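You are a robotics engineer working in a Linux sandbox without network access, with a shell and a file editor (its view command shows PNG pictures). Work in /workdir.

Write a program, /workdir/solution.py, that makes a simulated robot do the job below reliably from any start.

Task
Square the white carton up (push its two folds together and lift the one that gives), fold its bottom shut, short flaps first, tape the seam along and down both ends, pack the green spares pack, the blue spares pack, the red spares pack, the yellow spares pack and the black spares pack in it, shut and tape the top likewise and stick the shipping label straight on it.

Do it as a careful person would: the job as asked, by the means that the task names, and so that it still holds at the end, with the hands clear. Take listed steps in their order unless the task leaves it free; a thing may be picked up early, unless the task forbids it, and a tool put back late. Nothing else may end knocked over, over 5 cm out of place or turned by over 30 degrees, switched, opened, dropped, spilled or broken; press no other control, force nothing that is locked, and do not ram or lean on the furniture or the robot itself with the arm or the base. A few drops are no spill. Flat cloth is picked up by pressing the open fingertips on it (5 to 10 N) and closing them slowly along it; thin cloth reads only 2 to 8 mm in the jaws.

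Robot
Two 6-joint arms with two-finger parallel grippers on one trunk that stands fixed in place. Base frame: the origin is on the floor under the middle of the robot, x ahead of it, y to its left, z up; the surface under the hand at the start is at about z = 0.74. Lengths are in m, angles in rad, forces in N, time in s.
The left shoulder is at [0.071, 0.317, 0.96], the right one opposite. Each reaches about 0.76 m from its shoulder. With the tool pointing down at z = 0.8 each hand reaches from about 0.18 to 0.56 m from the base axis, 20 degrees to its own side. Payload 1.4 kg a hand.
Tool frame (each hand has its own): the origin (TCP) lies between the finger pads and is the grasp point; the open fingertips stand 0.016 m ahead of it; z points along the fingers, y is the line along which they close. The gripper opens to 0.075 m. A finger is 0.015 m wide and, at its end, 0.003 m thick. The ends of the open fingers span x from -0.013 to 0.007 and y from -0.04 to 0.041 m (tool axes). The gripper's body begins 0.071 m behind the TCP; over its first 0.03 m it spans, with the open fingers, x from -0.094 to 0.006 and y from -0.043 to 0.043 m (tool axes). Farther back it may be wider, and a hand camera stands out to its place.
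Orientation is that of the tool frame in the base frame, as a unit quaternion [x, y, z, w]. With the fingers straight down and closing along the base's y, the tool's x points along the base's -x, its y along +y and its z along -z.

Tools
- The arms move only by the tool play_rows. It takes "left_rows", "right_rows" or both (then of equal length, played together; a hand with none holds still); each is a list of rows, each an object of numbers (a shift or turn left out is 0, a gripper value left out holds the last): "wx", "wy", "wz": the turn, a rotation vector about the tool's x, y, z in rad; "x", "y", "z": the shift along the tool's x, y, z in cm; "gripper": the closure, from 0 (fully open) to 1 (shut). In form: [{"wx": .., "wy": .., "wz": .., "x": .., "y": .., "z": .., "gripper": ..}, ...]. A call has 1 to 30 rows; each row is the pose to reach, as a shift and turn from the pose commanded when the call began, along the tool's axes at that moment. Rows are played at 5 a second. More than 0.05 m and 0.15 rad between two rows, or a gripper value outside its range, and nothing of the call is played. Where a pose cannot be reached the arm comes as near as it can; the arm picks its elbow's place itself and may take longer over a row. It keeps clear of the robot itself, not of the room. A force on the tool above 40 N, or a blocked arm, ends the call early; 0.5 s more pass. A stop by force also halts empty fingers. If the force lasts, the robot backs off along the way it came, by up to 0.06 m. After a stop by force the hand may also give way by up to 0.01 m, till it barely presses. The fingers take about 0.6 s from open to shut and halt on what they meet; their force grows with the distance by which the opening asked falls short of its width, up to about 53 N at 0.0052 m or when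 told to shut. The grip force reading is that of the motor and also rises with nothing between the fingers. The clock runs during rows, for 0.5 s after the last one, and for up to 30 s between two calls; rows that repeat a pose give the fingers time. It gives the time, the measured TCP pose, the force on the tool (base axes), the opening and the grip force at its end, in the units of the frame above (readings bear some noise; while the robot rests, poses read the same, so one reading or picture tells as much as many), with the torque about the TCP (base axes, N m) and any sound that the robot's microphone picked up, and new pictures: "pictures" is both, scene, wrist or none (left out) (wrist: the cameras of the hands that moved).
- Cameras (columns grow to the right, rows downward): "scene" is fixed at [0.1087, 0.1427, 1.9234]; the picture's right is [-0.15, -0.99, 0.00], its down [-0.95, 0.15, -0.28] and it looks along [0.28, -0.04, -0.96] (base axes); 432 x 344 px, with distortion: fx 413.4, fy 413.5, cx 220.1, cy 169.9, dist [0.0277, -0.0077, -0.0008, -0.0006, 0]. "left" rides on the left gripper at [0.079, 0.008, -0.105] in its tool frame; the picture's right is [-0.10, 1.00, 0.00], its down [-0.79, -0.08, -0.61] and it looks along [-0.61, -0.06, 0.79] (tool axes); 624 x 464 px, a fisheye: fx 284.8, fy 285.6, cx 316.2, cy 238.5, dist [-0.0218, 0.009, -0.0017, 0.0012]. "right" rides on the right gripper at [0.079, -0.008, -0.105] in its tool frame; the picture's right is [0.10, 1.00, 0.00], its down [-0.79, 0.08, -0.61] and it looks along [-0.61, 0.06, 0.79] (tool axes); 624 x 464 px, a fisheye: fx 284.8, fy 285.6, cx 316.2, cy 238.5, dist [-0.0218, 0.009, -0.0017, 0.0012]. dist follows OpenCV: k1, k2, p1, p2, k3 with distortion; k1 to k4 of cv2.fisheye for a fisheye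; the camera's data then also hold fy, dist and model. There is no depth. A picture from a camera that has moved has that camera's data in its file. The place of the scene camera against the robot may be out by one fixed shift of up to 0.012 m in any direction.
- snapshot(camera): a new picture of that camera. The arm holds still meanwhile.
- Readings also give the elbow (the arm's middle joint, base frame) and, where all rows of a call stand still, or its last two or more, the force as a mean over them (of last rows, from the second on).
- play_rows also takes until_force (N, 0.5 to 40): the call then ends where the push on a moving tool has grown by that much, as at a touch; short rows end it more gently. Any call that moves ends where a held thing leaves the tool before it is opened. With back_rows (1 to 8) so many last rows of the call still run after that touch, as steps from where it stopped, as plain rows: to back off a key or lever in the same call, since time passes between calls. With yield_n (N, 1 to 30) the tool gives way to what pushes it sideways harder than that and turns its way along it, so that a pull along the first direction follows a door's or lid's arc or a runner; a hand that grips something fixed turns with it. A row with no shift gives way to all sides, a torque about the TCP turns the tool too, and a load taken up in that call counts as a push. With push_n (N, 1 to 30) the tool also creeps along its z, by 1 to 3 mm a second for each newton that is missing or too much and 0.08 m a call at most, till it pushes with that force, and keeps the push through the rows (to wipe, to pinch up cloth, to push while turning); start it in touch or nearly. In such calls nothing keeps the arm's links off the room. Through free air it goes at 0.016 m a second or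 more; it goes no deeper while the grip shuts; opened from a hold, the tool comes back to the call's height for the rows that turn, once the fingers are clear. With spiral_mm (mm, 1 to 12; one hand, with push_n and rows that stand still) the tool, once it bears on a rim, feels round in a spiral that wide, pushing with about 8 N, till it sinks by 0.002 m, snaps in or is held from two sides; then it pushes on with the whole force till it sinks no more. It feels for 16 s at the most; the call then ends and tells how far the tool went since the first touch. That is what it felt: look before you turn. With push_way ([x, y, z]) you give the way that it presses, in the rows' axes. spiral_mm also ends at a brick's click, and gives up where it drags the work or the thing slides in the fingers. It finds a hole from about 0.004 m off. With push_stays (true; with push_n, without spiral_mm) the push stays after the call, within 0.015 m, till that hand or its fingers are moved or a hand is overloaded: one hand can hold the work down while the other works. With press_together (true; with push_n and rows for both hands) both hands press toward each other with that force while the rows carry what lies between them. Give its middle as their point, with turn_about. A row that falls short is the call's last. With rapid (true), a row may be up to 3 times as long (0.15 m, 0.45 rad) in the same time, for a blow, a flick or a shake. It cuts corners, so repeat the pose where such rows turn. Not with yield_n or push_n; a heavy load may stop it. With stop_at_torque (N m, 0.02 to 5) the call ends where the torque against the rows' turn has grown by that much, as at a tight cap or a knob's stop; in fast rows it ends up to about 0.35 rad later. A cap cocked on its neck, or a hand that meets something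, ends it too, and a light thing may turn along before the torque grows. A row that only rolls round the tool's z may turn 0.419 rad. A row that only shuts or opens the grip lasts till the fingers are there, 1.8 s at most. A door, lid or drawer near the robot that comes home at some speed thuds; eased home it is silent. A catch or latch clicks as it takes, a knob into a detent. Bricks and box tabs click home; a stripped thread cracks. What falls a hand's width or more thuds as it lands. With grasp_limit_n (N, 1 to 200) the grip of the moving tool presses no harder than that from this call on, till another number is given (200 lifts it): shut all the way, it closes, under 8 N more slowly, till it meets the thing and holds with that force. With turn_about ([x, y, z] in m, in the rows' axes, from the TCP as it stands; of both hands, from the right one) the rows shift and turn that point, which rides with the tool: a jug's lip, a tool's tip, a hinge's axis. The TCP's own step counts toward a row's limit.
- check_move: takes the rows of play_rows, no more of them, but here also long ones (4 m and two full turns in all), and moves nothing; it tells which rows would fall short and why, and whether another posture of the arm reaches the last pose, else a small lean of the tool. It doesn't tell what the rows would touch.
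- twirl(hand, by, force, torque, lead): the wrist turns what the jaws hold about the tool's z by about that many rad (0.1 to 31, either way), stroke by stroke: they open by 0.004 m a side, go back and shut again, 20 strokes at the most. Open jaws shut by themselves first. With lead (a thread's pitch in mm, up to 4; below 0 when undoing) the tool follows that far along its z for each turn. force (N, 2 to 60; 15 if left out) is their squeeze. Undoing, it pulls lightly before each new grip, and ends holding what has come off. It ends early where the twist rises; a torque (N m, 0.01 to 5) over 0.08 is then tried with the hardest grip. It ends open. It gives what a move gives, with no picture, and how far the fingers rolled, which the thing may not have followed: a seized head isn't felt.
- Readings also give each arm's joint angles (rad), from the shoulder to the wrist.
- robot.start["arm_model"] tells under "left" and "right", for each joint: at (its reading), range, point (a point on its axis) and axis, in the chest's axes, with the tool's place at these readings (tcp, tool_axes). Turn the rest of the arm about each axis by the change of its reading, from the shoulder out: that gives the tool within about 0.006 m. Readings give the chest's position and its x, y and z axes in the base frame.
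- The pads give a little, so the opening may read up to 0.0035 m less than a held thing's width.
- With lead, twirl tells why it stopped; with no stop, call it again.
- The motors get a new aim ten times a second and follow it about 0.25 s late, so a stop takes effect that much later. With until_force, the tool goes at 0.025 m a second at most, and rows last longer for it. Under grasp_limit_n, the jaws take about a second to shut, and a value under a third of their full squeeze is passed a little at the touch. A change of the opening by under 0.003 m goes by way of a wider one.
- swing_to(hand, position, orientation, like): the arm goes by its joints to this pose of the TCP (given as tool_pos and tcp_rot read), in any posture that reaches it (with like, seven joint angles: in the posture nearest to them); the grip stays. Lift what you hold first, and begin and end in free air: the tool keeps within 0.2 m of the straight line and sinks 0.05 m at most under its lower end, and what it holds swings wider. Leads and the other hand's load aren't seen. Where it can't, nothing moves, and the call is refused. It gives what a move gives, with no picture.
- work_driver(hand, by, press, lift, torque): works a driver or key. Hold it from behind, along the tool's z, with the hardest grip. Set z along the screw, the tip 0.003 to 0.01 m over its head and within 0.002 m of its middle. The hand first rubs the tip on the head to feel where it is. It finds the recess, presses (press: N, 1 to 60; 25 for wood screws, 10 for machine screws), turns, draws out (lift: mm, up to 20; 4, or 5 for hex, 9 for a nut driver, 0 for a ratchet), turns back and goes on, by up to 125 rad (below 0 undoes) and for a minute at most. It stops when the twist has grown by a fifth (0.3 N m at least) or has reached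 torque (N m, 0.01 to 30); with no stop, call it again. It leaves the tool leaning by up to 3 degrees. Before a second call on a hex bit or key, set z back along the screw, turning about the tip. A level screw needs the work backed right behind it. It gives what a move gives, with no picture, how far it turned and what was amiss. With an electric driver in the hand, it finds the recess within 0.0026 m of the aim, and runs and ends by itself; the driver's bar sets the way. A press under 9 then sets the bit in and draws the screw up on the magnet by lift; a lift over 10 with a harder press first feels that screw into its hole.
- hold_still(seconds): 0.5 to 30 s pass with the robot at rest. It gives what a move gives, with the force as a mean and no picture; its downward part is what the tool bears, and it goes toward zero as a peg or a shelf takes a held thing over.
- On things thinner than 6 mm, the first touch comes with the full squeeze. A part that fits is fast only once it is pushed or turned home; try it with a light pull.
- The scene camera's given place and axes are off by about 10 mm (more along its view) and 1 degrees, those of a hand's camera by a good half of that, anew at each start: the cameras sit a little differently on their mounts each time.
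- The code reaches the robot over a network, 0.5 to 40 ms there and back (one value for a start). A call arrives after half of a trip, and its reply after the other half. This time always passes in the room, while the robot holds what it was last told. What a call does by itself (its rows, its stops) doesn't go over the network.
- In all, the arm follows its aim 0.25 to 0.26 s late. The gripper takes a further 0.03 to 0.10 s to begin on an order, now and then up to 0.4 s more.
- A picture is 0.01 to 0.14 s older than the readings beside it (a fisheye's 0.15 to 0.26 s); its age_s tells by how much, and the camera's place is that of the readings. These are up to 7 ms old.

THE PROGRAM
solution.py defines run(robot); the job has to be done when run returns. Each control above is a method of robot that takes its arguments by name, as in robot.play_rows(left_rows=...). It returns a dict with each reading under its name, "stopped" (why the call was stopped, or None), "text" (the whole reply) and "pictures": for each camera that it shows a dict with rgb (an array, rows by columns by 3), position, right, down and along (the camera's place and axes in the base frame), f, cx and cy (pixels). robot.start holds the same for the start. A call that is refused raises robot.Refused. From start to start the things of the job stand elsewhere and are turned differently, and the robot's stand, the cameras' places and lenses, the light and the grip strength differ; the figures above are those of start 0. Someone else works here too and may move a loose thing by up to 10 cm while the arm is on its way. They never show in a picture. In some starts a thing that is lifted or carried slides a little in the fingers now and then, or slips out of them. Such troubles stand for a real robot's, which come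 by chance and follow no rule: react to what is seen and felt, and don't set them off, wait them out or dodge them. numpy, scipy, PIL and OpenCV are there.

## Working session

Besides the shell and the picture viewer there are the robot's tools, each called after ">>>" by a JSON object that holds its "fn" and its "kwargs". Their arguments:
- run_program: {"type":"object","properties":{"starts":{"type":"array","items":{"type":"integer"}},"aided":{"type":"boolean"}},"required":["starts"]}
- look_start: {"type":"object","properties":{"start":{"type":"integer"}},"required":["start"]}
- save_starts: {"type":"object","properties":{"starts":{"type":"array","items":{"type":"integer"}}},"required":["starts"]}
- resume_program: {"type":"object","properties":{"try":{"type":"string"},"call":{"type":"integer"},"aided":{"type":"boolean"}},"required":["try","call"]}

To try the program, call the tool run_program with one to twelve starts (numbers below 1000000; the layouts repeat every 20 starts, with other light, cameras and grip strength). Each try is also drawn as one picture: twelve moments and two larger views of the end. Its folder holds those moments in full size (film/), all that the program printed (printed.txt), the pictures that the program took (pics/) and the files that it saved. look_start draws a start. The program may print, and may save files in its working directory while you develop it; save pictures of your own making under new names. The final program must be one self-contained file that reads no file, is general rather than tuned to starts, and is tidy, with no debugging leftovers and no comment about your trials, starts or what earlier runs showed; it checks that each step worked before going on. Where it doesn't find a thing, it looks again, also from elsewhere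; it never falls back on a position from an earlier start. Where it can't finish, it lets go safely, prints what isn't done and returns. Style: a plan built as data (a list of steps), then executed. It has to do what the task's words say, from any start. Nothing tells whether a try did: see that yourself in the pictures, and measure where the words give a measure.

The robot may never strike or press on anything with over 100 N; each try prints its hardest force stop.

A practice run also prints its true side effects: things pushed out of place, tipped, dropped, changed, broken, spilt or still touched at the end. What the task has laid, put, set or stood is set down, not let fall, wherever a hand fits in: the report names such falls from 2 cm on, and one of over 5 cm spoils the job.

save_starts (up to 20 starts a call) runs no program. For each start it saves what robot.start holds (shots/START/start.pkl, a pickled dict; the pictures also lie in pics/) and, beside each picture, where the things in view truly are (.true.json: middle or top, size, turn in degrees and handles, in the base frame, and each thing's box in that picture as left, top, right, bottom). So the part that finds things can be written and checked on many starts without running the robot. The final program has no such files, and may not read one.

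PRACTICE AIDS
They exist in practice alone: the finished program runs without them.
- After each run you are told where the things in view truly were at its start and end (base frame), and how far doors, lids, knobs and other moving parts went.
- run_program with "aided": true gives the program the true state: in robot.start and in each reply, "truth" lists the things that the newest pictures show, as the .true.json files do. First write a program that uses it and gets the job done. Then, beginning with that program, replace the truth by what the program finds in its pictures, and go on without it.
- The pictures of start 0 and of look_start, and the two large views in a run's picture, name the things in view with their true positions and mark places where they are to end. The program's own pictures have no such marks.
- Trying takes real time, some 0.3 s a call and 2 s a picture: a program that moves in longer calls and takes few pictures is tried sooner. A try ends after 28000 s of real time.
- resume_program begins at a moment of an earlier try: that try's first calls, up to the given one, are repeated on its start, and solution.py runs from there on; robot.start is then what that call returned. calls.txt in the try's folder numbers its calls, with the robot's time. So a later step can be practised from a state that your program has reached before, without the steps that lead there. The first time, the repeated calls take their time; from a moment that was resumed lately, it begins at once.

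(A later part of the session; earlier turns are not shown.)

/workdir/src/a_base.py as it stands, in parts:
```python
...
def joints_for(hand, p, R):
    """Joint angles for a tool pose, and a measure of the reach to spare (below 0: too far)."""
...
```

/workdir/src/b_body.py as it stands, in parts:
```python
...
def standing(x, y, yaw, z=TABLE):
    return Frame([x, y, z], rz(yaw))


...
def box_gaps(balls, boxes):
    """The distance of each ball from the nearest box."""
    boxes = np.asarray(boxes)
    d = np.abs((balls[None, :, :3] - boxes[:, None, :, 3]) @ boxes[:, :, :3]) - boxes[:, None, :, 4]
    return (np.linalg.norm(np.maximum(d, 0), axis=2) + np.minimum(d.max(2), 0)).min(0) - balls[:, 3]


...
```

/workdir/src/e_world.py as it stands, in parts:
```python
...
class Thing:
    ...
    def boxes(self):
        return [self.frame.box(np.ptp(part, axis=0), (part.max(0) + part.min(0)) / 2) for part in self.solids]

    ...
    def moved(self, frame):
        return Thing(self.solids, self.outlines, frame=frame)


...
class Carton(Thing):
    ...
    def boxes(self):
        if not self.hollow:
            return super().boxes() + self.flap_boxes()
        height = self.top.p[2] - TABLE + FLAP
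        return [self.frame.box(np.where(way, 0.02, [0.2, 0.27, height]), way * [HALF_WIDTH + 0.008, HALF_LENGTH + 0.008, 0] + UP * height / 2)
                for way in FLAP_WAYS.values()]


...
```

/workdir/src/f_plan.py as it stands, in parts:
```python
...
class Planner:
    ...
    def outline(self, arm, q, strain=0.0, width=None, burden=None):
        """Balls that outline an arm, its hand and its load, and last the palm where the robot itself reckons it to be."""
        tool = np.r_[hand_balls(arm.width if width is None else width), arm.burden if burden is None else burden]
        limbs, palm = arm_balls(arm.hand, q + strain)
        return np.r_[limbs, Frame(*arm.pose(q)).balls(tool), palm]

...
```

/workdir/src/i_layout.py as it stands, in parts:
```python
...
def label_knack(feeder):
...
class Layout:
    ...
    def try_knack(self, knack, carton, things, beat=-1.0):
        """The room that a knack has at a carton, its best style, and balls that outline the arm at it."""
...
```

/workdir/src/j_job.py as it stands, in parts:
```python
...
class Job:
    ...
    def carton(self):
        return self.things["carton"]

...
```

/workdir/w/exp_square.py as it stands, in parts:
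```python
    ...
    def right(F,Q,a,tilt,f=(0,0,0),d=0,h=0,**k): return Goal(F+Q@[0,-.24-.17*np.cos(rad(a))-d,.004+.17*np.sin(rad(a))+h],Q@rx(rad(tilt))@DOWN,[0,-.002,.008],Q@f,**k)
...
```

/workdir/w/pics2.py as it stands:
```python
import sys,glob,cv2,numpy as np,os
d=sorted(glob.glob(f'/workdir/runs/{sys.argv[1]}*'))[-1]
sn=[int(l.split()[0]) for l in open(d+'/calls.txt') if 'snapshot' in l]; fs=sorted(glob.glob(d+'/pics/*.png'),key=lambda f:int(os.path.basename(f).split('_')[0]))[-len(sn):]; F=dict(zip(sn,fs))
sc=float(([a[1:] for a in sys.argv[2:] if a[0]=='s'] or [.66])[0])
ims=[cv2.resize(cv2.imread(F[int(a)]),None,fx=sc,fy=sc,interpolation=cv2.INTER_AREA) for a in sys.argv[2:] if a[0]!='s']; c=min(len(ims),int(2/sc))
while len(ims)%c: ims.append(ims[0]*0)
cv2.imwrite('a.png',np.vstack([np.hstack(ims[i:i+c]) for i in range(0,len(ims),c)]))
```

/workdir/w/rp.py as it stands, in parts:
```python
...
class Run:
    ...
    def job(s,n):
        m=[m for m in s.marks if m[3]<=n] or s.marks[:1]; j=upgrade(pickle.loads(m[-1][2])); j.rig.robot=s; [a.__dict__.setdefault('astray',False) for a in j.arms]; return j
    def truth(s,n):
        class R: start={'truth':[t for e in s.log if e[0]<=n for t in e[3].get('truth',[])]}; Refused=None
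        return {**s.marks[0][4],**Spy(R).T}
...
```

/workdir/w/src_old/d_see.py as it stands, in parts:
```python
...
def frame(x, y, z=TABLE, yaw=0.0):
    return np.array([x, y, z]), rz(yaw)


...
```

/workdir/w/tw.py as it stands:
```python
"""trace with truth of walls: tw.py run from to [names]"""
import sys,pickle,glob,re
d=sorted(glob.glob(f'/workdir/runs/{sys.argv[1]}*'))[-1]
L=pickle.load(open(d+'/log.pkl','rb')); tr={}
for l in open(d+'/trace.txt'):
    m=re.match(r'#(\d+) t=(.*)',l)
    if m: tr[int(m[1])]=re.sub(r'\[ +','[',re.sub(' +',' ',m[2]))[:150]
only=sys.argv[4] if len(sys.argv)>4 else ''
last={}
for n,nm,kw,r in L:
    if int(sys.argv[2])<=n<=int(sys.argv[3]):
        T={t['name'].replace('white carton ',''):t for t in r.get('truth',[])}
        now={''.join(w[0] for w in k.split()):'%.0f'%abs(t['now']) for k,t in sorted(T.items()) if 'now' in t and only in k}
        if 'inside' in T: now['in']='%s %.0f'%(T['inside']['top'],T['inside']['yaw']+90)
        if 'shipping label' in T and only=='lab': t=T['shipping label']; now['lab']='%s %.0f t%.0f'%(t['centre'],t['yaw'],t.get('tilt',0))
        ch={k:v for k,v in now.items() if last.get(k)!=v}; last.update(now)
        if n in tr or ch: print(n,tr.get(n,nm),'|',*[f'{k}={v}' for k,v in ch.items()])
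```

```bash
cd /workdir; cat src/n_run.py src/m_label.py src/i_layout.py; cd w;  python tw.py 111_start122 604 616 zzz | cut -c1-150
```

```text
from m_label import *

PLAN = [
    ("find the carton", calibrate),
    ("find the other things", survey),
    ("lay the tape gun ready", ready_gun),
    ("move the packs out of the way", make_room),
    ("square the carton up", square_up),
    ("turn the carton bottom up", tip_over, "on flaps", "turn"),
    ("move the carton to where its bottom is shut", shift, "bottom"),
    ("fold the short bottom flaps", fold_short_flaps, "bottom", 132),
    ("fold the long bottom flaps", fold_long_flaps, "bottom"),
    ("tape the bottom", tape_seam, "bottom"),
    ("lay the carton on its side", tip_over, "on side", "pack"),
    ("stand the carton on its bottom", tip_over, "upright", "pack"),
    *[(f"pack the {colour} spares pack", stow, colour) for colour in PACKS],
    ("move the carton to where its top is shut", shift, "top"),
    ("fold the short top flaps", fold_short_flaps, "top", 124),
    ("fold the long top flaps", fold_long_flaps, "top"),
    ("tape the top", tape_seam, "top"),
    ("move the carton to where it is labelled", slide, "label"),
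    ("peel the shipping label off its feeder", take_label),
    ("lay the shipping label on the carton", lay_label),
    ("press the shipping label down", press_label),
    ("put the tape gun back", return_gun),
    ("take the hands clear", Job.let_go),
]
ATTEMPTS = 8


def attempt(job, action, *arguments):
    """Tells whether an action went through; whatever stops it, the hands must still be got clear."""
    try:
        action(job, *arguments)
    except Exception as trouble:
        print(f"Trouble: {trouble}.")
        return False
    return True


def run(robot):
    job = Job(robot)
    for number, (what, *step) in enumerate(PLAN):
        for tries in range(ATTEMPTS):
            job.retrying = tries > 0
            if attempt(job, *step):
                break
            any(attempt(job, recover) for _ in range(ATTEMPTS))
        else:
            print("Not done: " + "; ".join(what for what, *_ in PLAN[number:]) + ".")
            return
    print("The carton is packed, taped and labelled.")
from l_carton import *


def peel_label(job):
    """Peel the label off its feeder by its free end."""
    right = job.right
    job.rest(job.left)
    knack, gun = label_knack(job.things["feeder"]), job.things["gun"]
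    rooms = [job.layout.try_knack(knack, job.carton, {**job.things, "gun": gun.moved(frame)})[0] for frame in (gun.frame, job.gun_home)]
    if rooms[0] < min(rooms[1], knack.enough) - 0.002:
        return_gun(job)
    job.eyes.find(right, "feeder")
    tilt, *hold = job.layout.style(knack)
    offered = offered_label(job.things["feeder"])
    before, *pinch = label_pinching(offered, tilt, *hold)
    job.go({right: before})
    shut, job.label_hold = pinch[-1], hold
    right.burden = np.c_[Frame(shut.p, shut.R).local(shut.spot + DANGLING_LABEL @ offered.R.T), np.full(len(DANGLING_LABEL), 0.02)]
    job.move({right: pinch}, speed=0.03, rest=3)
    job.move({right: label_holding(offered, LABEL_PEEL, tilt, *hold)}, speed=0.03)


def take_label(job):
    """See that the label comes into the right hand; where it is too thin to be felt, the bare feeder tells."""
    if not job.holds_label():
        peel_label(job)
    if not job.holds_label() or job.right.width < 0.0001 and job.eyes.label_offered(job.right):
        job.right.burden, job.label_hold = NOTHING, None
        raise Trouble("the label is not in the right hand")


def spread_label(job):
    """Lay the held label lengthwise on the near half of the top, its free end first, and pin it there while the hand lets go."""
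    (left, right), hold = job.arms, job.label_hold
    job.go({right: label_holding(label_place(job.carton.top), LABEL_LAY, LABEL_TILT, *hold)[0]}, speed=0.15)
    job.eyes.find_carton([left])
    place = label_place(job.carton.top)
    job.move({right: label_holding(place, LABEL_LAY, LABEL_TILT, *hold)}, speed=0.04)
    right.burden, job.label_hold = NOTHING, None
    pin = lambda *style: [dabbing(left, place(X * 0.025), style, up, grip=1) for up in (0.04, 0)]
    over, on = pin(*job.planner.choose(left, "pin the label", DAB_STYLES, pin, touch=["carton"], width=0))
    job.go({left: over})
    job.move({left: [on, on.but(push=-6 * UP)]}, speed=0.05)
    job.move({right: label_holding(place, [(0, 0.005)], LABEL_TILT, *hold, 0.011)}, rest=2)
    job.move({right: label_holding(place, [(-0.04, 0.007)], LABEL_TILT, *hold, 0.011)}, speed=0.02)
    job.move({right: right.goal.but(UP * 0.05)})
    job.move({left: [on, over]}, speed=0.05)


def lay_label(job):
    """See that the label comes to lie on the carton."""
    if job.holds_label():
        spread_label(job)
    job.eyes.label_slant(locate(job))


def press_label(job):
    """Press the label down all over."""
    left = job.left
    if job.retrying:
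        locate(job)
    top, dab = job.carton.top, ((0.02, 0), (0, 0), (0, 10), (0, 10), (0, 0), (0.02, 0))
    job.go({left: label_pressing(left, top, 0.045, 0.04)})
    job.move({left: [label_pressing(left, top, along, *key) for along in np.linspace(0.045, -0.045, 6) for key in dab]}, speed=0.06)
    if abs(job.eyes.label_slant(locate(job))) > 8:
        print("Not done: the shipping label is stuck on, but not straight.")
from h_poses import *


class Knack:
    """A piece of hand work on the carton: keys(arm, carton, *style) gives its telling goals in one of its styles.

    raised names the flaps that stand up meanwhile, and beside(carton) gives the goals of the tape gun meanwhile. The first
    style that leaves enough room is used.
    """

    def __init__(self, hand, what, keys, styles=((),), width=0.0, raised=(), burden=NOTHING, beside=lambda carton: [],
                 touch=("carton",), enough=ROOMY):
        self.hand, self.what, self.keys, self.styles, self.raised, self.beside = hand, what, keys, list(styles), raised, beside
        self.shape, self.touch, self.enough = dict(width=width, burden=burden), touch, enough


def clamp_knacks(*slopes):
    keys = lambda arm, carton, slope: [clamping(arm, carton.middle, slope, out) for out in (0, 0.03)]
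    return [Knack(hand, "clamp the carton", keys, zip(slopes), 0.06) for hand in SIDE]


def pinch_knack(flap, styles, **more):
    keys = lambda arm, carton, *style: [pinching(arm, carton.top, flap, style, *key) for key in ((0, 0), (65, 0), (81, 0), (81, 0.05), (0, 0.07))]
    return Knack("left", f"pinch the {flap} flap", keys, styles, 0.01, **more)


def tape_knack(stance):
    """Running the tape gun, with an allowance for the way the carton creeps while its flaps are folded."""
    def keys(arm, carton):
        crept = Carton(carton.frame.then(Y * 0.012, rz(-0.04)), stance)
        return taping(crept, TAPE_DOWN[2:4] + TAPE_EASE + TAPE_CUT) + taping(carton, TAPE_START + TAPE_UP[3::5] + TAPE_ON)

    return Knack("right", "run the tape gun", keys, width=0.022, burden=taping_grasp(stance).inverse().balls(make_gun().balls()))


def stow_knack(pack, berth):
    return Knack("left", "stow a pack", lambda arm, carton, grasp: stowing(carton, pack, berth, grasp)[::-1], zip(pack_grasps(pack)),
                 pack.width + 0.008, tuple(FLAP_WAYS))


def label_knack(feeder):
    def keys(arm, carton, tilt, *hold):
        return (label_pinching(offered_label(feeder), tilt, *hold)[:2] + label_holding(offered_label(feeder), LABEL_PEEL, tilt, *hold)
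                + label_holding(label_place(carton.top), [LABEL_LAY[0], LABEL_LAY[-1], (-0.04, 0.012)], LABEL_TILT, *hold))

    styles = [(tilt, slew, camera) for tilt in (25, 35, 45, 55) for slew in sorted(range(-75, 16, 15), key=abs) for camera in (1, -1) if camera * slew >= -45]
    return Knack("right", "handle the label", keys, styles, 0.02, touch=("carton", "feeder"), enough=0.012)


DAB_STYLES = sorted(product((0, 15, 30), (0, 20, -20, 35, -35), (0, -90, 90)), key=lambda style: np.abs(style) @ [1, 1, 0.3])
FOLD_STYLES = [(0, 0), (10, 0), (-10, 0), (0, 12), (20, 0), (-20, 0), (10, 12), (0, 24), (10, 24), (-30, 0), (20, 32)]
BACK = Knack("left", "back the carton", lambda arm, carton, *style: [backing(carton.frame, *key, style) for key in ((0, 0.01, 0.05), (0, 0.01, 0), (65, 0, 0))],
             FOLD_STYLES, enough=0.012)
PRY = Knack("right", "pry the carton", lambda arm, carton, *style: [prying(carton.frame, *key, style) for key in ((2, 0.015, 0.05), (2, 0.015, 0), (75, 0, 0))],
            FOLD_STYLES)
LIFT_FOLD = Knack("right", "lift the fold", lambda arm, carton, *style: [bending(carton.frame, *key, style) for key in ((20, 0.03, 0.03), (20, 0, 0), (65, 0, 0))],
                  FOLD_STYLES, 0.045)
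SQUARE = [Knack("left", "back the carton", lambda arm, carton: [backing(carton.frame, 95, out, out) for out in (0, 0.04)]),
          Knack("right", "bend the carton", lambda arm, carton: [bending(carton.frame, 65, 0.06, 0.04), bending(carton.frame, 129)], width=0.02)]
HOIST = [Knack(hand, "lift the carton", lambda arm, carton: [hoisting(arm, carton, up) for up in (0, 0.055)], width=0.05) for hand in SIDE]
FOLD = [Knack(hand, "fold a short flap", lambda arm, carton: [folding(arm, carton.top, *key) for key in ((0, 0.035), (60,), (124,))],
              raised=("far", "near")) for hand in SIDE]
SINK = Knack("right", "hold the short flaps", lambda arm, carton: [sinking(arm, carton.top, *key) for key in ((0.04,), (0.085,), (0.11, -0.01))], width=0.025)
PINCH = {"far": pinch_knack("far", [(55, 1), (50, 1)], raised=["near"], enough=0.018),
         "near": pinch_knack("near", product((80, 90, 70, 100), (-1, 1)))}
CREASE = Knack("right", "crease the flaps", lambda arm, carton: [creasing(arm, carton.top, flap, 85, off) for flap in PINCH for off in (0, 0.065)])
STRADDLE = Knack("left", "hold the seam", lambda arm, carton: [straddling(arm, carton.top, up) for up in (0, 0.06)], width=JAWS)
TAPE = {stance: tape_knack(stance) for stance in TAPING_TILTS}
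ANCHOR = Knack("left", "hold the carton down", lambda *where: anchoring(*where) + [anchoring(*where)[2].but(push=np.array([0, 3, -13]))],
               product((-0.01, -0.04, 0.025), (27, 31, 23, 35, 19), (10, 22, -3), (-50, -25, -75, -100)),
               beside=lambda carton: taping(carton, TAPE_ON[-1:] + TAPE_DOWN), enough=0.016)
PRESS = Knack("left", "press the label", lambda arm, carton: [label_pressing(arm, carton.top, along, 0.03) for along in (0.045, -0.045)], width=0.045)
SEAL = [PINCH["near"], PINCH["far"], STRADDLE, CREASE, SINK, *FOLD, ANCHOR]
STOW = [stow_knack(make_pack(colour), berth) for colour, berth in BERTHS.items()]

# Where the carton is worked on: its stance there, the work, and the places (x, y, yaw) to choose from.
STATIONS = {
    "square": ("tube", SQUARE + clamp_knacks(TURN_FROM), ((0.42, 0.4, 0.44, 0.38), (0.04, 0, 0.08), (0,))),
    "turn": ("on flaps", clamp_knacks(TURN_TO) + HOIST, ((0.42, 0.4, 0.44), (0, 0.04), (0,))),
    "bottom": ("on flaps", [TAPE["on flaps"]] + SEAL + clamp_knacks(TURN_FROM) + HOIST, ((0.45, 0.43, 0.47, 0.41), (-0.06, -0.08, -0.04, -0.1, -0.02), (4, 0, 10))),
    "pack": ("upright", clamp_knacks(TURN_TO) + HOIST + STOW, ((0.42, 0.4, 0.44), (0.04, 0, 0.08), (0,))),
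    "top": ("upright", [TAPE["upright"]] + SEAL + clamp_knacks(*SLIDING_SLOPES) + HOIST,
            ((0.47, 0.45, 0.49, 0.43), (-0.11, -0.1, -0.08, -0.06, -0.04, -0.01), (0, 4, 10, -6))),
    "label": ("upright", clamp_knacks(SLIDING) + [PRESS], ((0.42, 0.39, 0.45, 0.36, 0.48), (0, 0.04, 0.08, 0.12, 0.16), (0,))),
}


def prying_place(flat):
    """The flat carton where it is opened: as it lies, or farther out if its flaps would rise against the robot's trunk."""
    nearest = flat.frame(flat.solids[0])[:, 0].min()
    return Carton(Frame(flat.frame.p + X * (0 if nearest > 0.172 else 0.22 - nearest), flat.frame.R))


def places_near(frame, xs, ys, yaws, lever=0.0):
    """A grid of places on the table, the nearest to a frame first; a turn counts as much as it moves the end of the lever."""
    distance = lambda place: np.hypot(*(frame.p[:2] - place[:2])) + lever * abs(wrap(rad(place[2]) - frame.yaw, 2 * np.pi))
    return (standing(x, y, rad(yaw)) for x, y, yaw in sorted(product(xs, ys, yaws), key=distance))


class Layout:
    """Chooses where and in what style the work is done, and keeps the room for it free."""

    def __init__(self, planner):
        self.planner, self.rig, self.things = planner, planner.rig, planner.things
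        self.stations, self.reserved = {}, NOTHING

    def fixtures(self):
        return {name: self.things[name] for name in ("table", "sheet", "feeder")}

    def try_knack(self, knack, carton, things, beat=-1.0):
        """The room that a knack has at a carton, its best style, and balls that outline the arm at it."""
        arm, shut = getattr(self.rig, knack.hand), Carton(carton.frame, carton.stance, shut=90)
        shut.flaps.update(dict.fromkeys(knack.raised, 0))
        shut.hollow = len(knack.raised) == 4
        partner = np.vstack([NOTHING] + [self.planner.posed(self.rig.right, goal, **TAPE[carton.stance].shape) for goal in knack.beside(carton)])
        keys = lambda *style: knack.keys(arm, carton, *style)
        room, style = self.planner.best(arm, knack.styles, keys, beat, knack.enough, touch=knack.touch, things={**things, "carton": shut},
                                        partner=partner, **knack.shape)
        return room, style, [] if style is None else [self.planner.posed(arm, goal, **knack.shape) for goal in keys(*style)]

    def style(self, knack, carton=None):
        style = self.try_knack(knack, carton or self.things["carton"], self.things, TIGHT)[1]
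        if style is None:
            raise Trouble(f"the {knack.hand} hand has no room to {knack.what}")
        return style

    def choose_station(self, name, gun, more_knacks=()):
        """Choose the place that leaves a station's work the most room; gives balls that outline that work."""
        stance, knacks, choices = STATIONS[name]
        fixed, least, needed = self.fixtures(), 0.1 ** 2, None
        for x, y, yaw in product(*choices):
            carton = Carton(standing(x, y, rad(yaw)), stance)
            balls = [carton.frame.balls(carton.balls())]
            lack = min(box_gaps(balls[0], [box for thing in (*fixed.values(), *gun.values()) for box in thing.boxes()]).min() - ROOMY, 0) ** 2
            for knack in (*knacks, *more_knacks):
                if lack < least:
                    things = fixed if knack in (*TAPE.values(), *more_knacks) else {**fixed, **gun}
                    room, _, outlines = self.try_knack(knack, carton, things, knack.enough - np.sqrt(least - lack) - 0.001)
                    lack, balls = lack + max(knack.enough - room, 0) ** 2, balls + outlines * (knack not in TAPE.values())
            if lack < least:
                least, self.stations[name], needed = lack - 1e-5, carton, np.vstack(balls)
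        if needed is None:
            raise Trouble("the table has no room for the work")
        return needed

    def choose_stations(self, **gun):
        """Choose all stations but the last, clear of the tape gun if that is to stay where it lies."""
        flat = self.stations["pry"] = prying_place(self.things["carton"])
        needed = [balls for knack in (BACK, PRY, LIFT_FOLD) for balls in self.try_knack(knack, flat, self.fixtures())[2]]
        needed.append(flat.frame.balls(flat.balls()))
        before = flat.frame
        for name in list(STATIONS)[:-1]:
            needed.append(self.choose_station(name, gun))
            carton = self.stations[name]
            needed += [before.toward(carton.frame, share).balls(carton.balls()) for share in (0, 0.33, 0.67)]
            before = carton.frame
        needed = np.vstack(needed)
        self.reserved = needed[needed[:, 2] - needed[:, 3] < TABLE + 0.1]

    def spare(self, thing):
        """How far a thing is from the room that the work needs."""
        return box_gaps(self.reserved, thing.boxes()).min()

    def free_places(self, name, frames, apart, spare=-1.0):
        """Those of these places where a thing can be lowered onto the table, clear of the others and of the work."""
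        thing, table = self.things[name], self.things["table"].frame
        others, balls = [box for other in self.things if other != name for box in self.things[other].boxes()], thing.balls()
        balls = np.r_[balls, Frame(UP * 0.035).balls(balls)]
        for frame in frames:
            on_table = np.abs(table.local(frame(np.vstack(thing.solids[-3:])))[:, :2]) < HALF_TABLE - 0.02
            if on_table.all() and box_gaps(frame.balls(balls), others).min() > apart and self.spare(thing.moved(frame)) > spare:
                yield frame
606 1249 rest:36 L e[0 -1 0] F[0 0 -2] w60.0 m0.15  |
608 1257 peel_label:12 R e[-1 -2 -3] F[1 0 1] w74.8 m0.21  |
612 1268 peel_label:16 R e[7 0 3] F[-2 -1 8] w71.3 m0.10  |
613 1274 peel_label:19 R e[6 -1 4] F[2 1 0] w0.2 m0.17  |
615 1281 peel_label:20 R e[2 -1 -2] F[-2 1 -4] w0.2 m0.47  |
616 1286 spread_label:35 R e[2 0 -2] F[-4 -1 0] w0.2 m0.58  |
```

```bash
cd /workdir; cat src/f_plan.py src/b_body.py
```

```text
from b_rig import *
from e_world import *
from scipy.sparse.csgraph import dijkstra

LEVER = np.array([0.45, 0.45, 0.35, 0.25, 0.2, 0.12])
ROOMY, TIGHT = 0.025, -0.008
BENT_ELBOW = np.array([0, 0, 0.35, 0, 0, 0])
EASING = 0.05, 0.035, 0.022, 0.012, 0.005
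UPPER_ARM, FINGERS, PALM_END = slice(8), slice(15, 35), 47


class Planner:
    """Finds poses and ways that are within reach and clear of the robot and of the things on the table."""

    def __init__(self, rig, things):
        self.rig, self.things = rig, things
        self.dice = np.random.default_rng(0)

    def outline(self, arm, q, strain=0.0, width=None, burden=None):
        """Balls that outline an arm, its hand and its load, and last the palm where the robot itself reckons it to be."""
        tool = np.r_[hand_balls(arm.width if width is None else width), arm.burden if burden is None else burden]
        limbs, palm = arm_balls(arm.hand, q + strain)
        return np.r_[limbs, Frame(*arm.pose(q)).balls(tool), palm]

    def posed(self, arm, goal=None, **shape):
        goal = goal or arm.goal
        q = arm.motors(goal)[0]
        return self.outline(arm, q, arm.strain(q, goal), **shape)

    def gauge(self, arm, touch=(), things=None, partner=None, **shape):
        """A function that gives the arm's least gap at given motor angles; fingers and load may touch the named things."""
        things = self.things if things is None else things
        hard = np.array(TRUNK + [box for name, thing in things.items() if name not in touch for box in thing.boxes()])
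        soft = np.array([box for name in touch if name in things for box in things[name].boxes()])
        if partner is None:
            partner = self.posed(self.rig.other(arm))

        def gap(q, strain=0.0):
            whole = self.outline(arm, q, strain, **shape)
            balls = whole[:-len(PALM)]
            body = np.delete(balls[:PALM_END], FINGERS, 0)[2:]
            above = balls[:, 2] - balls[:, 3] - TABLE
            least = min(box_gaps(balls[2:], hard).min(), above.min() + (ROOMY if touch else 0), above[FINGERS.stop:PALM_END].min(),
                        ball_gaps(balls[FINGERS.start:], balls[UPPER_ARM]).min() + 0.01, *(0.25 * np.linalg.norm((q - bad) * LEVER) for bad in arm.refused))
            if len(soft):
                least = min(least, box_gaps(body, soft).min())
            return min(least, ball_gaps(whole, partner).min()) if len(partner) else least
        return gap

    def rate(self, arm, goals, gap, beat=-1.0):
        """The least room, in metres, that these goals leave to joint limits and obstacles."""
        least, angles = ROOMY, []
        for goal in goals:
            q, margin = arm.motors(goal)
            least = min(least, 0.15 * margin)
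            if least <= beat:
                return least
            angles.append(q)
        for q, goal in zip(angles, goals):
            least = min(least, gap(q, arm.strain(q, goal) if goal.push.any() else 0.0))
            if least <= beat:
                break
        return least

    def best(self, arm, options, goals_for, beat=-1.0, enough=ROOMY, **scene):
        """The room left by the option whose goals leave the most, and that option; earlier ones are preferred."""
        gap, choice = self.gauge(arm, **scene), None
        for option in options:
            room = self.rate(arm, goals_for(*option), gap, beat + 0.001)
            if room > beat + 0.001:
                beat, choice = room, option
                if room >= enough - 0.001:
                    break
        return beat, choice

    def choose(self, arm, what, options, goals_for, **scene):
        room, choice = self.best(arm, options, goals_for, TIGHT, **scene)
        if choice is None:
            raise Trouble(f"the {arm.hand} hand has no room to {what}")
        return choice

    def over_table(self, arm, q):
        """How far a carried thing is inside the part of the table on which it would stay if it fell."""
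        if not arm.load:
            return ROOMY
        spot = self.things["table"].frame.local(Frame(*arm.pose(q))(arm.load[1]))
        return np.min(HALF_TABLE - np.abs(spot[:2])) - 0.06

    def route(self, arm, goal, **scene):
        """Goals that take the arm by its joints to a goal, round whatever is in the way and gently into a tight place."""
        clear = self.gauge(arm, width=max(arm.width, opening(goal.grip)) if goal.grip is not None else None, **scene)
        gap = lambda q: np.array([clear(q), self.over_table(arm, q)])
        ends = np.array([arm.motors(arm.goal)[0], arm.motors(goal)[0]])
        slack = np.array([gap(q) for q in ends])

        def free(q):
            wanted = slack + 10 * (room - 0.007) * np.linalg.norm((ends - q) * LEVER, axis=1, keepdims=True)
            return np.all(gap(q) > np.minimum(room, wanted.min(0)) - [0.004, 0.004 + 3 * (ROOMY - room)])

        def passable(a, b):
            steps = np.linspace(a, b, 3 + int(np.linalg.norm((b - a) * LEVER) / 0.02))[1:-1]
            return all(map(free, steps[self.dice.permutation(len(steps))]))

        nodes, verdicts = list(ends), {}
        for count, room in ((0, ROOMY), (40, ROOMY), (80, ROOMY), (80, 0.018), (120, 0.012), (160, 0.008)):
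            verdicts = {leg: True for leg in verdicts if verdicts[leg]}
            for scatter in self.dice.choice([0, 0.03, 0.03], count):
                end = (arm.goal, goal)[self.dice.integers(2)]
                shift = UP * self.dice.uniform(0, 0.2) - end.R[:, 2] * self.dice.uniform(0, 3 * scatter) + self.dice.normal(0, scatter, 3)
                q = arm.motors(end.but(shift))[0]
                q = q + self.dice.integers(2) * (self.dice.random(6) * (ends[self.dice.integers(2)] - q) + self.dice.normal(0, count / 300, 6))
                q = np.clip(q, Q_LOW + 0.08 + BENT_ELBOW, Q_HIGH - 0.08)
                if free(q) and np.allclose(arm.motors(Goal(*arm.pose(q)))[0], q):
                    nodes.append(q)
            cost = np.linalg.norm((np.array(nodes)[:, None] - nodes) * LEVER, axis=2) + 0.02
            while True:
                for (i, j), verdict in verdicts.items():
                    cost[i, j] = cost[j, i] = cost[i, j] * verdict
                before = dijkstra(cost, indices=1, return_predecessors=True)[1]
                if before[0] < 0:
                    break
                path = [0]
                while path[-1] != 1:
                    leg = tuple(sorted((path[-1], before[path[-1]])))
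                    if leg not in verdicts:
                        verdicts[leg] = passable(nodes[leg[0]], nodes[leg[1]])
                    if not verdicts[leg]:
                        break
                    path.append(before[path[-1]])
                else:
                    last = nodes[path[-2]] - ends[1]
                    length = np.linalg.norm(last * LEVER)
                    easing = [ends[1] + last * rest / length for rest in EASING if rest < length and slack[1, 0] < 0.018]
                    return [Goal(*arm.pose(q)) for q in [nodes[k] for k in path[1:-1]] + easing] + [goal]
        raise Trouble(f"the {arm.hand} hand finds no clear way to {goal.spot.round(3)}")

    def go(self, goals, rest=0, speed=0.22, **scene):
        """Take the arms to their goals through free air: together if that is clear, else one after the other."""
        pace = dict(speed=speed, spin=0.72, by_joints=True, rest=rest)
        if len(goals) == 2:
            ways = {arm: self.route(arm, goal, partner=(), **scene) for arm, goal in goals.items()}
            legs = max(map(len, ways.values()))
            tracks = []
            for arm, way in ways.items():
                angles = [arm.motors(goal)[0] for goal in [arm.goal] + way + way[-1:] * (legs - len(way))]
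                tracks.append([self.outline(arm, q) for a, b in zip(angles, angles[1:]) for q in np.linspace(a, b, 16)])
            gaps = [ball_gaps(*pair).min() for pair in zip(*tracks)]
            if min(gaps) > min(ROOMY, gaps[0], gaps[-1]) - 0.002:
                return self.rig.move(ways, **pace)
            if ball_gaps(tracks[0][-1], tracks[1][0]).min() < ball_gaps(tracks[0][0], tracks[1][-1]).min():
                goals = dict(reversed(goals.items()))
        for arm, goal in goals.items():
            self.rig.move({arm: self.route(arm, goal, **scene)}, **pace)

    def viewpoint(self, arm, target, distance, slope, swing, roll=0):
        """The goal that has the hand's camera look at a target, which shows a little above the fingers."""
        x, y = (target - arm_base(arm.hand))[:2]
        sight = rz(np.arctan2(y, x) - arm.side * rad(swing)) @ ry(rad(slope)) @ axes(X, -Y) @ rz(arm.side * rad(roll))
        return Goal(target - sight[:, 2] * distance, sight @ rx(-0.25) @ arm.eye[1].T, arm.eye[0])

    def varied_views(self, arm, target, count):
        """Clear viewpoints that differ as much as may be in the joints, in an order that is short to travel."""
        gap = self.gauge(arm)
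        goals = [self.viewpoint(arm, target, *option) for option in product((0.34, 0.42), (42, 55, 70), (-30, 0, 30, 60), (-80, -40, 0, 40, 80))]
        goals = [goal for goal in goals if self.rate(arm, [goal], gap, 0.02) > 0.02]
        angles = np.array([arm.motors(goal)[0] for goal in [arm.goal] + goals]) * [1, 1, 1, 1, 1.3, 0.8]
        apart = np.linalg.norm(angles[:, None] - angles, axis=2)
        chosen, tour = [0], [0]
        while len(chosen) <= count:
            chosen.append(np.argmax(apart[chosen].min(0)))
        while len(tour) < len(set(chosen)):
            tour.append(min(set(chosen) - set(tour), key=apart[tour[-1]].__getitem__))
        return [goals[k - 1] for k in tour[1:]]


def at_rest(arm, out=0.0):
    return Goal([0.27, (0.33 + out) * arm.side, 0.99], rz(-arm.side * 0.8) @ DOWN)
from a_base import *

FINGER = np.array([[0.002, 0.0015, 0.013, 0.003], [-0.005, 0.0015, 0.013, 0.003], [-0.018, 0.002, -0.003, 0.003],
                   [0.003, 0.004, -0.02, 0.004], [-0.033, 0.003, -0.02, 0.004], [0, 0.01, -0.04, 0.006],
                   [-0.055, 0.006, -0.042, 0.006], [0, 0.018, -0.062, 0.008], [-0.045, 0.018, -0.062, 0.008],
                   [-0.089, 0.012, -0.058, 0.008]])
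PALM = np.array([[x, y, -0.082, 0.011] for x in (-0.084, -0.004) for y in (-0.033, 0, 0.033)]
                + [[-CRANK, 0, -0.095, 0.03], [-CRANK, 0, -0.125, 0.03], [-CRANK, 0, -HAND, 0.035],
                   [0.01, 0, -0.128, 0.007], [0.045, 0, -0.128, 0.007], [0.087, 0, -0.12, 0.018]])


# Balls that outline the upper arm and the forearm, from the elbow, and the wrist's housing, from the knuckle.
LIMBS = [np.array(balls) / 1000 for balls in (
    [[0, 0, -264, 55], [0, 0, -198, 38], [-2, 0, -132, 37], [0, -12, -56, 40], [-6, 2, -5, 48]],
    [[-12, -27, -3, 46], [-67, -17, 40, 45], [-60, 12, 90, 42], [-65, 31, 117, 38], [-50, -4, 140, 34], [-59, -1, 175, 45], [-59, -2, 196, 47], [-54, -15, 237, 40]],
    [[-59, 10, -18, 45], [-60, -20, 5, 37]])]


class Frame:
    """A place and axes in the base frame."""

    def __init__(self, p, R=np.eye(3)):
        self.p, self.R = np.array(p, float), R
        self.yaw = np.arctan2(R[1, 0], R[0, 0])

    def __call__(self, points):
        return np.asarray(points, float) @ self.R.T + self.p

    def local(self, points):
        return (np.asarray(points, float) - self.p) @ self.R

    def then(self, p=(0, 0, 0), R=np.eye(3)):
        return Frame(self(p), self.R @ R)

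    def toward(self, other, share):
        return Frame(self.p + share * (other.p - self.p), self.R @ turned(share * rotvec(self.R.T @ other.R)))

    def box(self, size, middle=(0, 0, 0), R=np.eye(3)):
        return np.c_[self.R @ R, self(middle), np.asarray(size) / 2]

    def balls(self, balls):
        return np.c_[self(balls[:, :3]), balls[:, 3]]

    def inverse(self):
        return Frame(-self.p @ self.R, self.R.T)


def standing(x, y, yaw, z=TABLE):
    return Frame([x, y, z], rz(yaw))


def hand_balls(width):
    """Balls (middle and radius, tool axes) that outline a hand opened this wide."""
    finger = FINGER + [0, width / 2, 0, 0]
    return np.r_[finger, finger * [1, -1, 1, 1], PALM]


def arm_balls(hand, q):
    """Balls that outline an arm up to its wrist, and balls for its palm with the room that the robot leaves round it."""
    (_, elbow, _, knuckle, tcp), R = arm_points(hand, q)
    frames = [Frame(joint, rz(q[0]) @ ry(pitch)) for joint, pitch in zip((elbow, elbow, knuckle), np.cumsum(q[1:4]))]
    return np.vstack([frame.balls(balls) for frame, balls in zip(frames, LIMBS)]), Frame(tcp, R).balls(PALM + [0, 0, 0, 0.005])


def box_gaps(balls, boxes):
    """The distance of each ball from the nearest box."""
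    boxes = np.asarray(boxes)
    d = np.abs((balls[None, :, :3] - boxes[:, None, :, 3]) @ boxes[:, :, :3]) - boxes[:, None, :, 4]
    return (np.linalg.norm(np.maximum(d, 0), axis=2) + np.minimum(d.max(2), 0)).min(0) - balls[:, 3]


def ball_gaps(balls, others):
    """The distance of each ball from the nearest of the others."""
    return (np.linalg.norm(balls[:, None, :3] - others[:, :3], axis=2) - others[:, 3]).min(1) - balls[:, 3]


BASE = Frame([0, 0, 0])
TRUNK = [BASE.box([0.325, 0.89, 0.06], [0, 0, 0.83]), BASE.box([0.09, 0.09, 1.5], [-0.05, 0, 0.75]), BASE.box([0.2, 0.28, 0.16], [-0.04, 0, 1.45]),
         *(BASE.box(size, [x, y * side, 0.89]) for side in (1, -1) for size, x, y in (([0.08, 0.08, 0.06], 0.06, 0.3), ([0.05, 0.01, 0.06], 0.1, 0.412)))]
```

```bash
cd /workdir/w; cat > t1.py <<'E'
from rp import *
R=Run('111_start122'); j=R.job(604); T=R.truth(604)
g=j.things['gun']; print('gun',g.frame.p,np.degrees(g.frame.yaw),g.frame(g.centre),'home',j.gun_home.p,np.degrees(j.gun_home.yaw), T['red tape gun']['centre'],T['red tape gun']['handles'])
print('feeder',j.things['feeder'].frame.p,np.degrees(j.things['feeder'].frame.yaw), 'carton',j.carton.frame.p)
k=label_knack(j.things['feeder'])
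for f in (g.frame,j.gun_home, standing(0.3,0.6,0)): print(j.layout.try_knack(k,j.carton,{**j.things,'gun':g.moved(f)})[:2])
j=R.job(615); print(j.label_hold,'feeder',j.things['feeder'].frame.p,np.degrees(j.things['feeder'].frame.yaw))
k=label_knack(j.things['feeder']); j.right.burden=NOTHING
r,s,o=j.layout.try_knack(k,j.carton,j.things); print(r,s)
for b in o[:3]:
    gp=box_gaps(b,g.boxes()); print(gp.min(),np.argmin(gp),b[np.argmin(gp)])
print([t for t in R.truth(604) if 'feed' in t or 'label' in t])
for n,nm,kw,r in R.log:
    if 608<=n<=613 and 'right_tool_pos' in r: print(n,r['right_tool_pos'],r['right_tcp_rot'],r['right_gripper_width'],len(kw.get('right_rows',[])))
E
python t1.py; sed -n '/^def make_gun/,/^def make_feeder/p' ../src/e_world.py; python pics2.py 111_start122 610 648 s1
```

```text
gun [ 0.24 -0.34  0.74] 80.72089368736 [ 0.252 -0.223  0.769] home [ 0.272 -0.178  0.74 ] 3.6185340209142938 [0.243, -0.232, 0.769] [[0.244, -0.327, 0.769]]
feeder [ 0.354 -0.318  0.74 ] 1.1199748584323073 carton [0.483 0.086 0.74 ]
(np.float64(0.008963918489847744), (55, 0, -1))
(np.float64(0.008963918489847744), (55, 0, -1))
(np.float64(0.015021699882723154), (55, -45, 1))
[0, -1] feeder [ 0.354 -0.315  0.74 ] 0.725336348076751
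0.007741139639881744 (55, 0, -1)
0.03877502078954716 25 [ 0.295 -0.314  0.802  0.003]
0.06108151367984312 30 [ 0.293 -0.316  0.841  0.006]
0.04230281076003866 25 [ 0.285 -0.314  0.82   0.003]
['shipping label', 'label feeder']
608 [0.2818, -0.2959, 0.91] [0.822, -0.43, 0.372, -0.034] 0.0748 15
609 [0.2821, -0.2964, 0.9115] [0.824, -0.423, 0.376, -0.029] 0.0748 0
611 [0.3102, -0.3367, 0.9066] [0.094, 0.896, 0.056, 0.431] 0.0748 23
612 [0.3046, -0.316, 0.8184] [0.677, 0.664, 0.242, 0.207] 0.0713 17
613 [0.3137, -0.3165, 0.8415] [0.675, 0.665, 0.241, 0.21] 0.0002 27
def make_gun(lie="side"):
    """The tape gun lying in one of its ways, x along the handle from the handle's middle."""
    frame = GUN_LIES[lie]
    roll, roller, tail, neck = frame([ROLL, ROLLER, [-0.035, 0, ROLL[2]], [0.025, 0, ROLL[2]]])
    handle = frame(block((0.124, 0.023, 0.032), (0, 0, ROLL[2])))
    head = [block(np.abs(frame.R.round()) @ size, frame(middle))
            for size, middle in (((0.106, 0.06, 0.056), ROLL), ((0.06, 0.106, 0.056), ROLL), ((0.07, 0.036, 0.056), ROLLER + [-0.021, 0.004, 0]))]
    tape = drum(ROLL, 0.053, (-0.024, 0.024))
    if lie == "side":
        pattern = [("red", 0.045, patch(0.055, 0.008)), ("tape", 0.054, ring(0.039, 0.05, roll)), ("red", 0.055, ring(0, 0.033, roll))]
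    elif lie == "other side":
        pattern = [("red", 0.045, patch(0.055, 0.008)), ("tape", 0.054, ring(0.039, 0.05, roll)), ("not tape", 0.055, ring(0, 0.033, roll))]
    else:
        pattern = [(look, z + radius, patch(*half, x)) for look, (x, _, z), radius, *half in (
            ("red", tail, 0.008, 0.02, 0.01), ("red", neck, 0.008, 0.02, 0.01), ("tape", roll, 0.048, 0.025, 0.021), ("tape", roller, 0.006, 0.006, 0.018))]
        tape = np.r_[tape, drum(ROLLER, 0.013, (-0.024, 0.024), 8)]
    gun = Thing([handle, *head], [(handle, "red", "not red"), (frame(tape), "tape", "table")], pattern, range(0, 360, 8), 0.023 if "side" in lie else 0.054, 3.8)
    gun.lie = lie
    return gun


def make_feeder():
```

```bash
cd /workdir/w; cat > t1.py <<'E'
from rp import *
from scipy.spatial.transform import Rotation as Ro
R=Run('111_start122'); j=R.job(604); g=j.things['gun']
L={n:(kw,r) for n,nm,kw,r in R.log}
for n,prev in ((611,609),(612,611)):
    p=np.array(L[prev][1]['right_tool_pos']); M=Ro.from_quat(L[prev][1]['right_tcp_rot']).as_matrix()
    for row in L[n][0]['right_rows'][::1 if n==612 else 3]:
        pp=p+M@[row.get(k,0)/100 for k in 'xyz']; MM=M@Ro.from_rotvec([row.get('w'+k,0) for k in 'xyz']).as_matrix()
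        q=joints_for('right',pp,MM)[0]; b=j.planner.outline(j.right,q,width=.075); gp=box_gaps(b,g.boxes())
        print(n,pp,'%.3f'%gp.min(),np.argmin(gp),b[np.argmin(gp)])
print([ (n,[t['centre'] for t in r.get('truth',[]) if 'gun' in t['name']]) for n,nm,kw,r in R.log if 600<n<614])
print(L[612][1]['text'][:600])
E
python t1.py; grep -n -i "side eff\|moved\|person\|someone" ../runs/111_start122/*.txt | grep -v trace | head
```

```text
611 [ 0.283 -0.297  0.909] 0.086 24 [ 0.184 -0.242  0.89   0.008]
611 [ 0.287 -0.305  0.901] 0.091 24 [ 0.203 -0.224  0.896  0.008]
611 [ 0.294 -0.313  0.896] 0.084 16 [ 0.276 -0.306  0.871  0.003]
611 [ 0.303 -0.319  0.897] 0.088 16 [ 0.291 -0.299  0.873  0.003]
611 [ 0.315 -0.326  0.905] 0.103 15 [ 0.307 -0.301  0.883  0.003]
611 [ 0.327 -0.336  0.921] 0.122 58 [ 0.185 -0.38   0.925  0.023]
611 [ 0.329 -0.342  0.927] 0.117 58 [ 0.183 -0.365  0.918  0.023]
611 [ 0.313 -0.334  0.907] 0.115 58 [ 0.165 -0.327  0.911  0.023]
612 [ 0.306 -0.334  0.902] 0.112 58 [ 0.161 -0.306  0.917  0.023]
612 [ 0.302 -0.331  0.898] 0.106 25 [ 0.3   -0.367  0.881  0.003]
612 [ 0.298 -0.328  0.894] 0.097 25 [ 0.293 -0.362  0.875  0.003]
612 [ 0.295 -0.325  0.892] 0.088 25 [ 0.286 -0.356  0.869  0.003]
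612 [ 0.293 -0.323  0.889] 0.081 25 [ 0.28  -0.349  0.864  0.003]
612 [ 0.291 -0.321  0.887] 0.075 25 [ 0.274 -0.343  0.86   0.003]
612 [ 0.289 -0.32   0.885] 0.071 25 [ 0.27  -0.337  0.857  0.003]
612 [ 0.288 -0.319  0.884] 0.068 25 [ 0.266 -0.331  0.855  0.003]
612 [ 0.286 -0.319  0.882] 0.066 25 [ 0.263 -0.325  0.853  0.003]
612 [ 0.285 -0.319  0.881] 0.064 25 [ 0.261 -0.32   0.852  0.003]
612 [ 0.298 -0.326  0.854] 0.041 25 [ 0.273 -0.326  0.826  0.003]
612 [ 0.302 -0.326  0.829] 0.023 25 [ 0.276 -0.326  0.8    0.003]
612 [ 0.302 -0.326  0.825] 0.021 25 [ 0.276 -0.326  0.796  0.003]
612 [ 0.302 -0.325  0.821] 0.019 25 [ 0.276 -0.325  0.792  0.003]
612 [ 0.302 -0.325  0.819] 0.018 25 [ 0.275 -0.325  0.79   0.003]
612 [ 0.302 -0.325  0.817] 0.018 25 [ 0.275 -0.325  0.788  0.003]
612 [ 0.302 -0.325  0.816] 0.018 25 [ 0.275 -0.325  0.787  0.003]
[(601, [[0.243, -0.232, 0.769]]), (602, [[0.243, -0.232, 0.769]]), (603, [[0.243, -0.232, 0.769]]), (604, [[0.243, -0.232, 0.769]]), (605, [[0.243, -0.232, 0.769]]), (606, [[0.243, -0.232, 0.769]]), (607, [[0.243, -0.232, 0.769]]), (608, [[0.243, -0.232, 0.769]]), (609, [[0.243, -0.232, 0.769]]), (610, [[0.243, -0.232, 0.769]]), (611, [[0.243, -0.232, 0.769]]), (612, [[0.235, -0.248, 0.771]]), (613, [[0.268, -0.242, 0.769]])]
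clock: 1268.0
left_tool_pos: [0.2664, 0.3275, 0.9884]
left_tcp_rot: [0.415, 0.91, -0.014, -0.005]
left_contact_force: [0.2, 0.3, 0.5]
left_torque: [-0.03, -0.08, -0.01]
left_gripper_width: 0.06
left_finger_force: 0.2
left_joint angles: [0.009, -0.122, 0.0, 1.906, 1.377, 1.548, -0.846]
left_elbow: [0.048, 0.3002, 1.2221]
right_tool_pos: [0.3046, -0.316, 0.8184]
right_tcp_rot: [0.677, 0.664, 0.242, 0.207]
right_contact_force: [-1.8, -0.6, 8.5]
right_torque: [0.01, 0.23, 0.06]
right_gripper_width: 0.0713
right_finger_force: 0.0
right_joint angles: [-0.431, -0.157, 0.0, 2.955, -0.243, 1.278, 1.248
```

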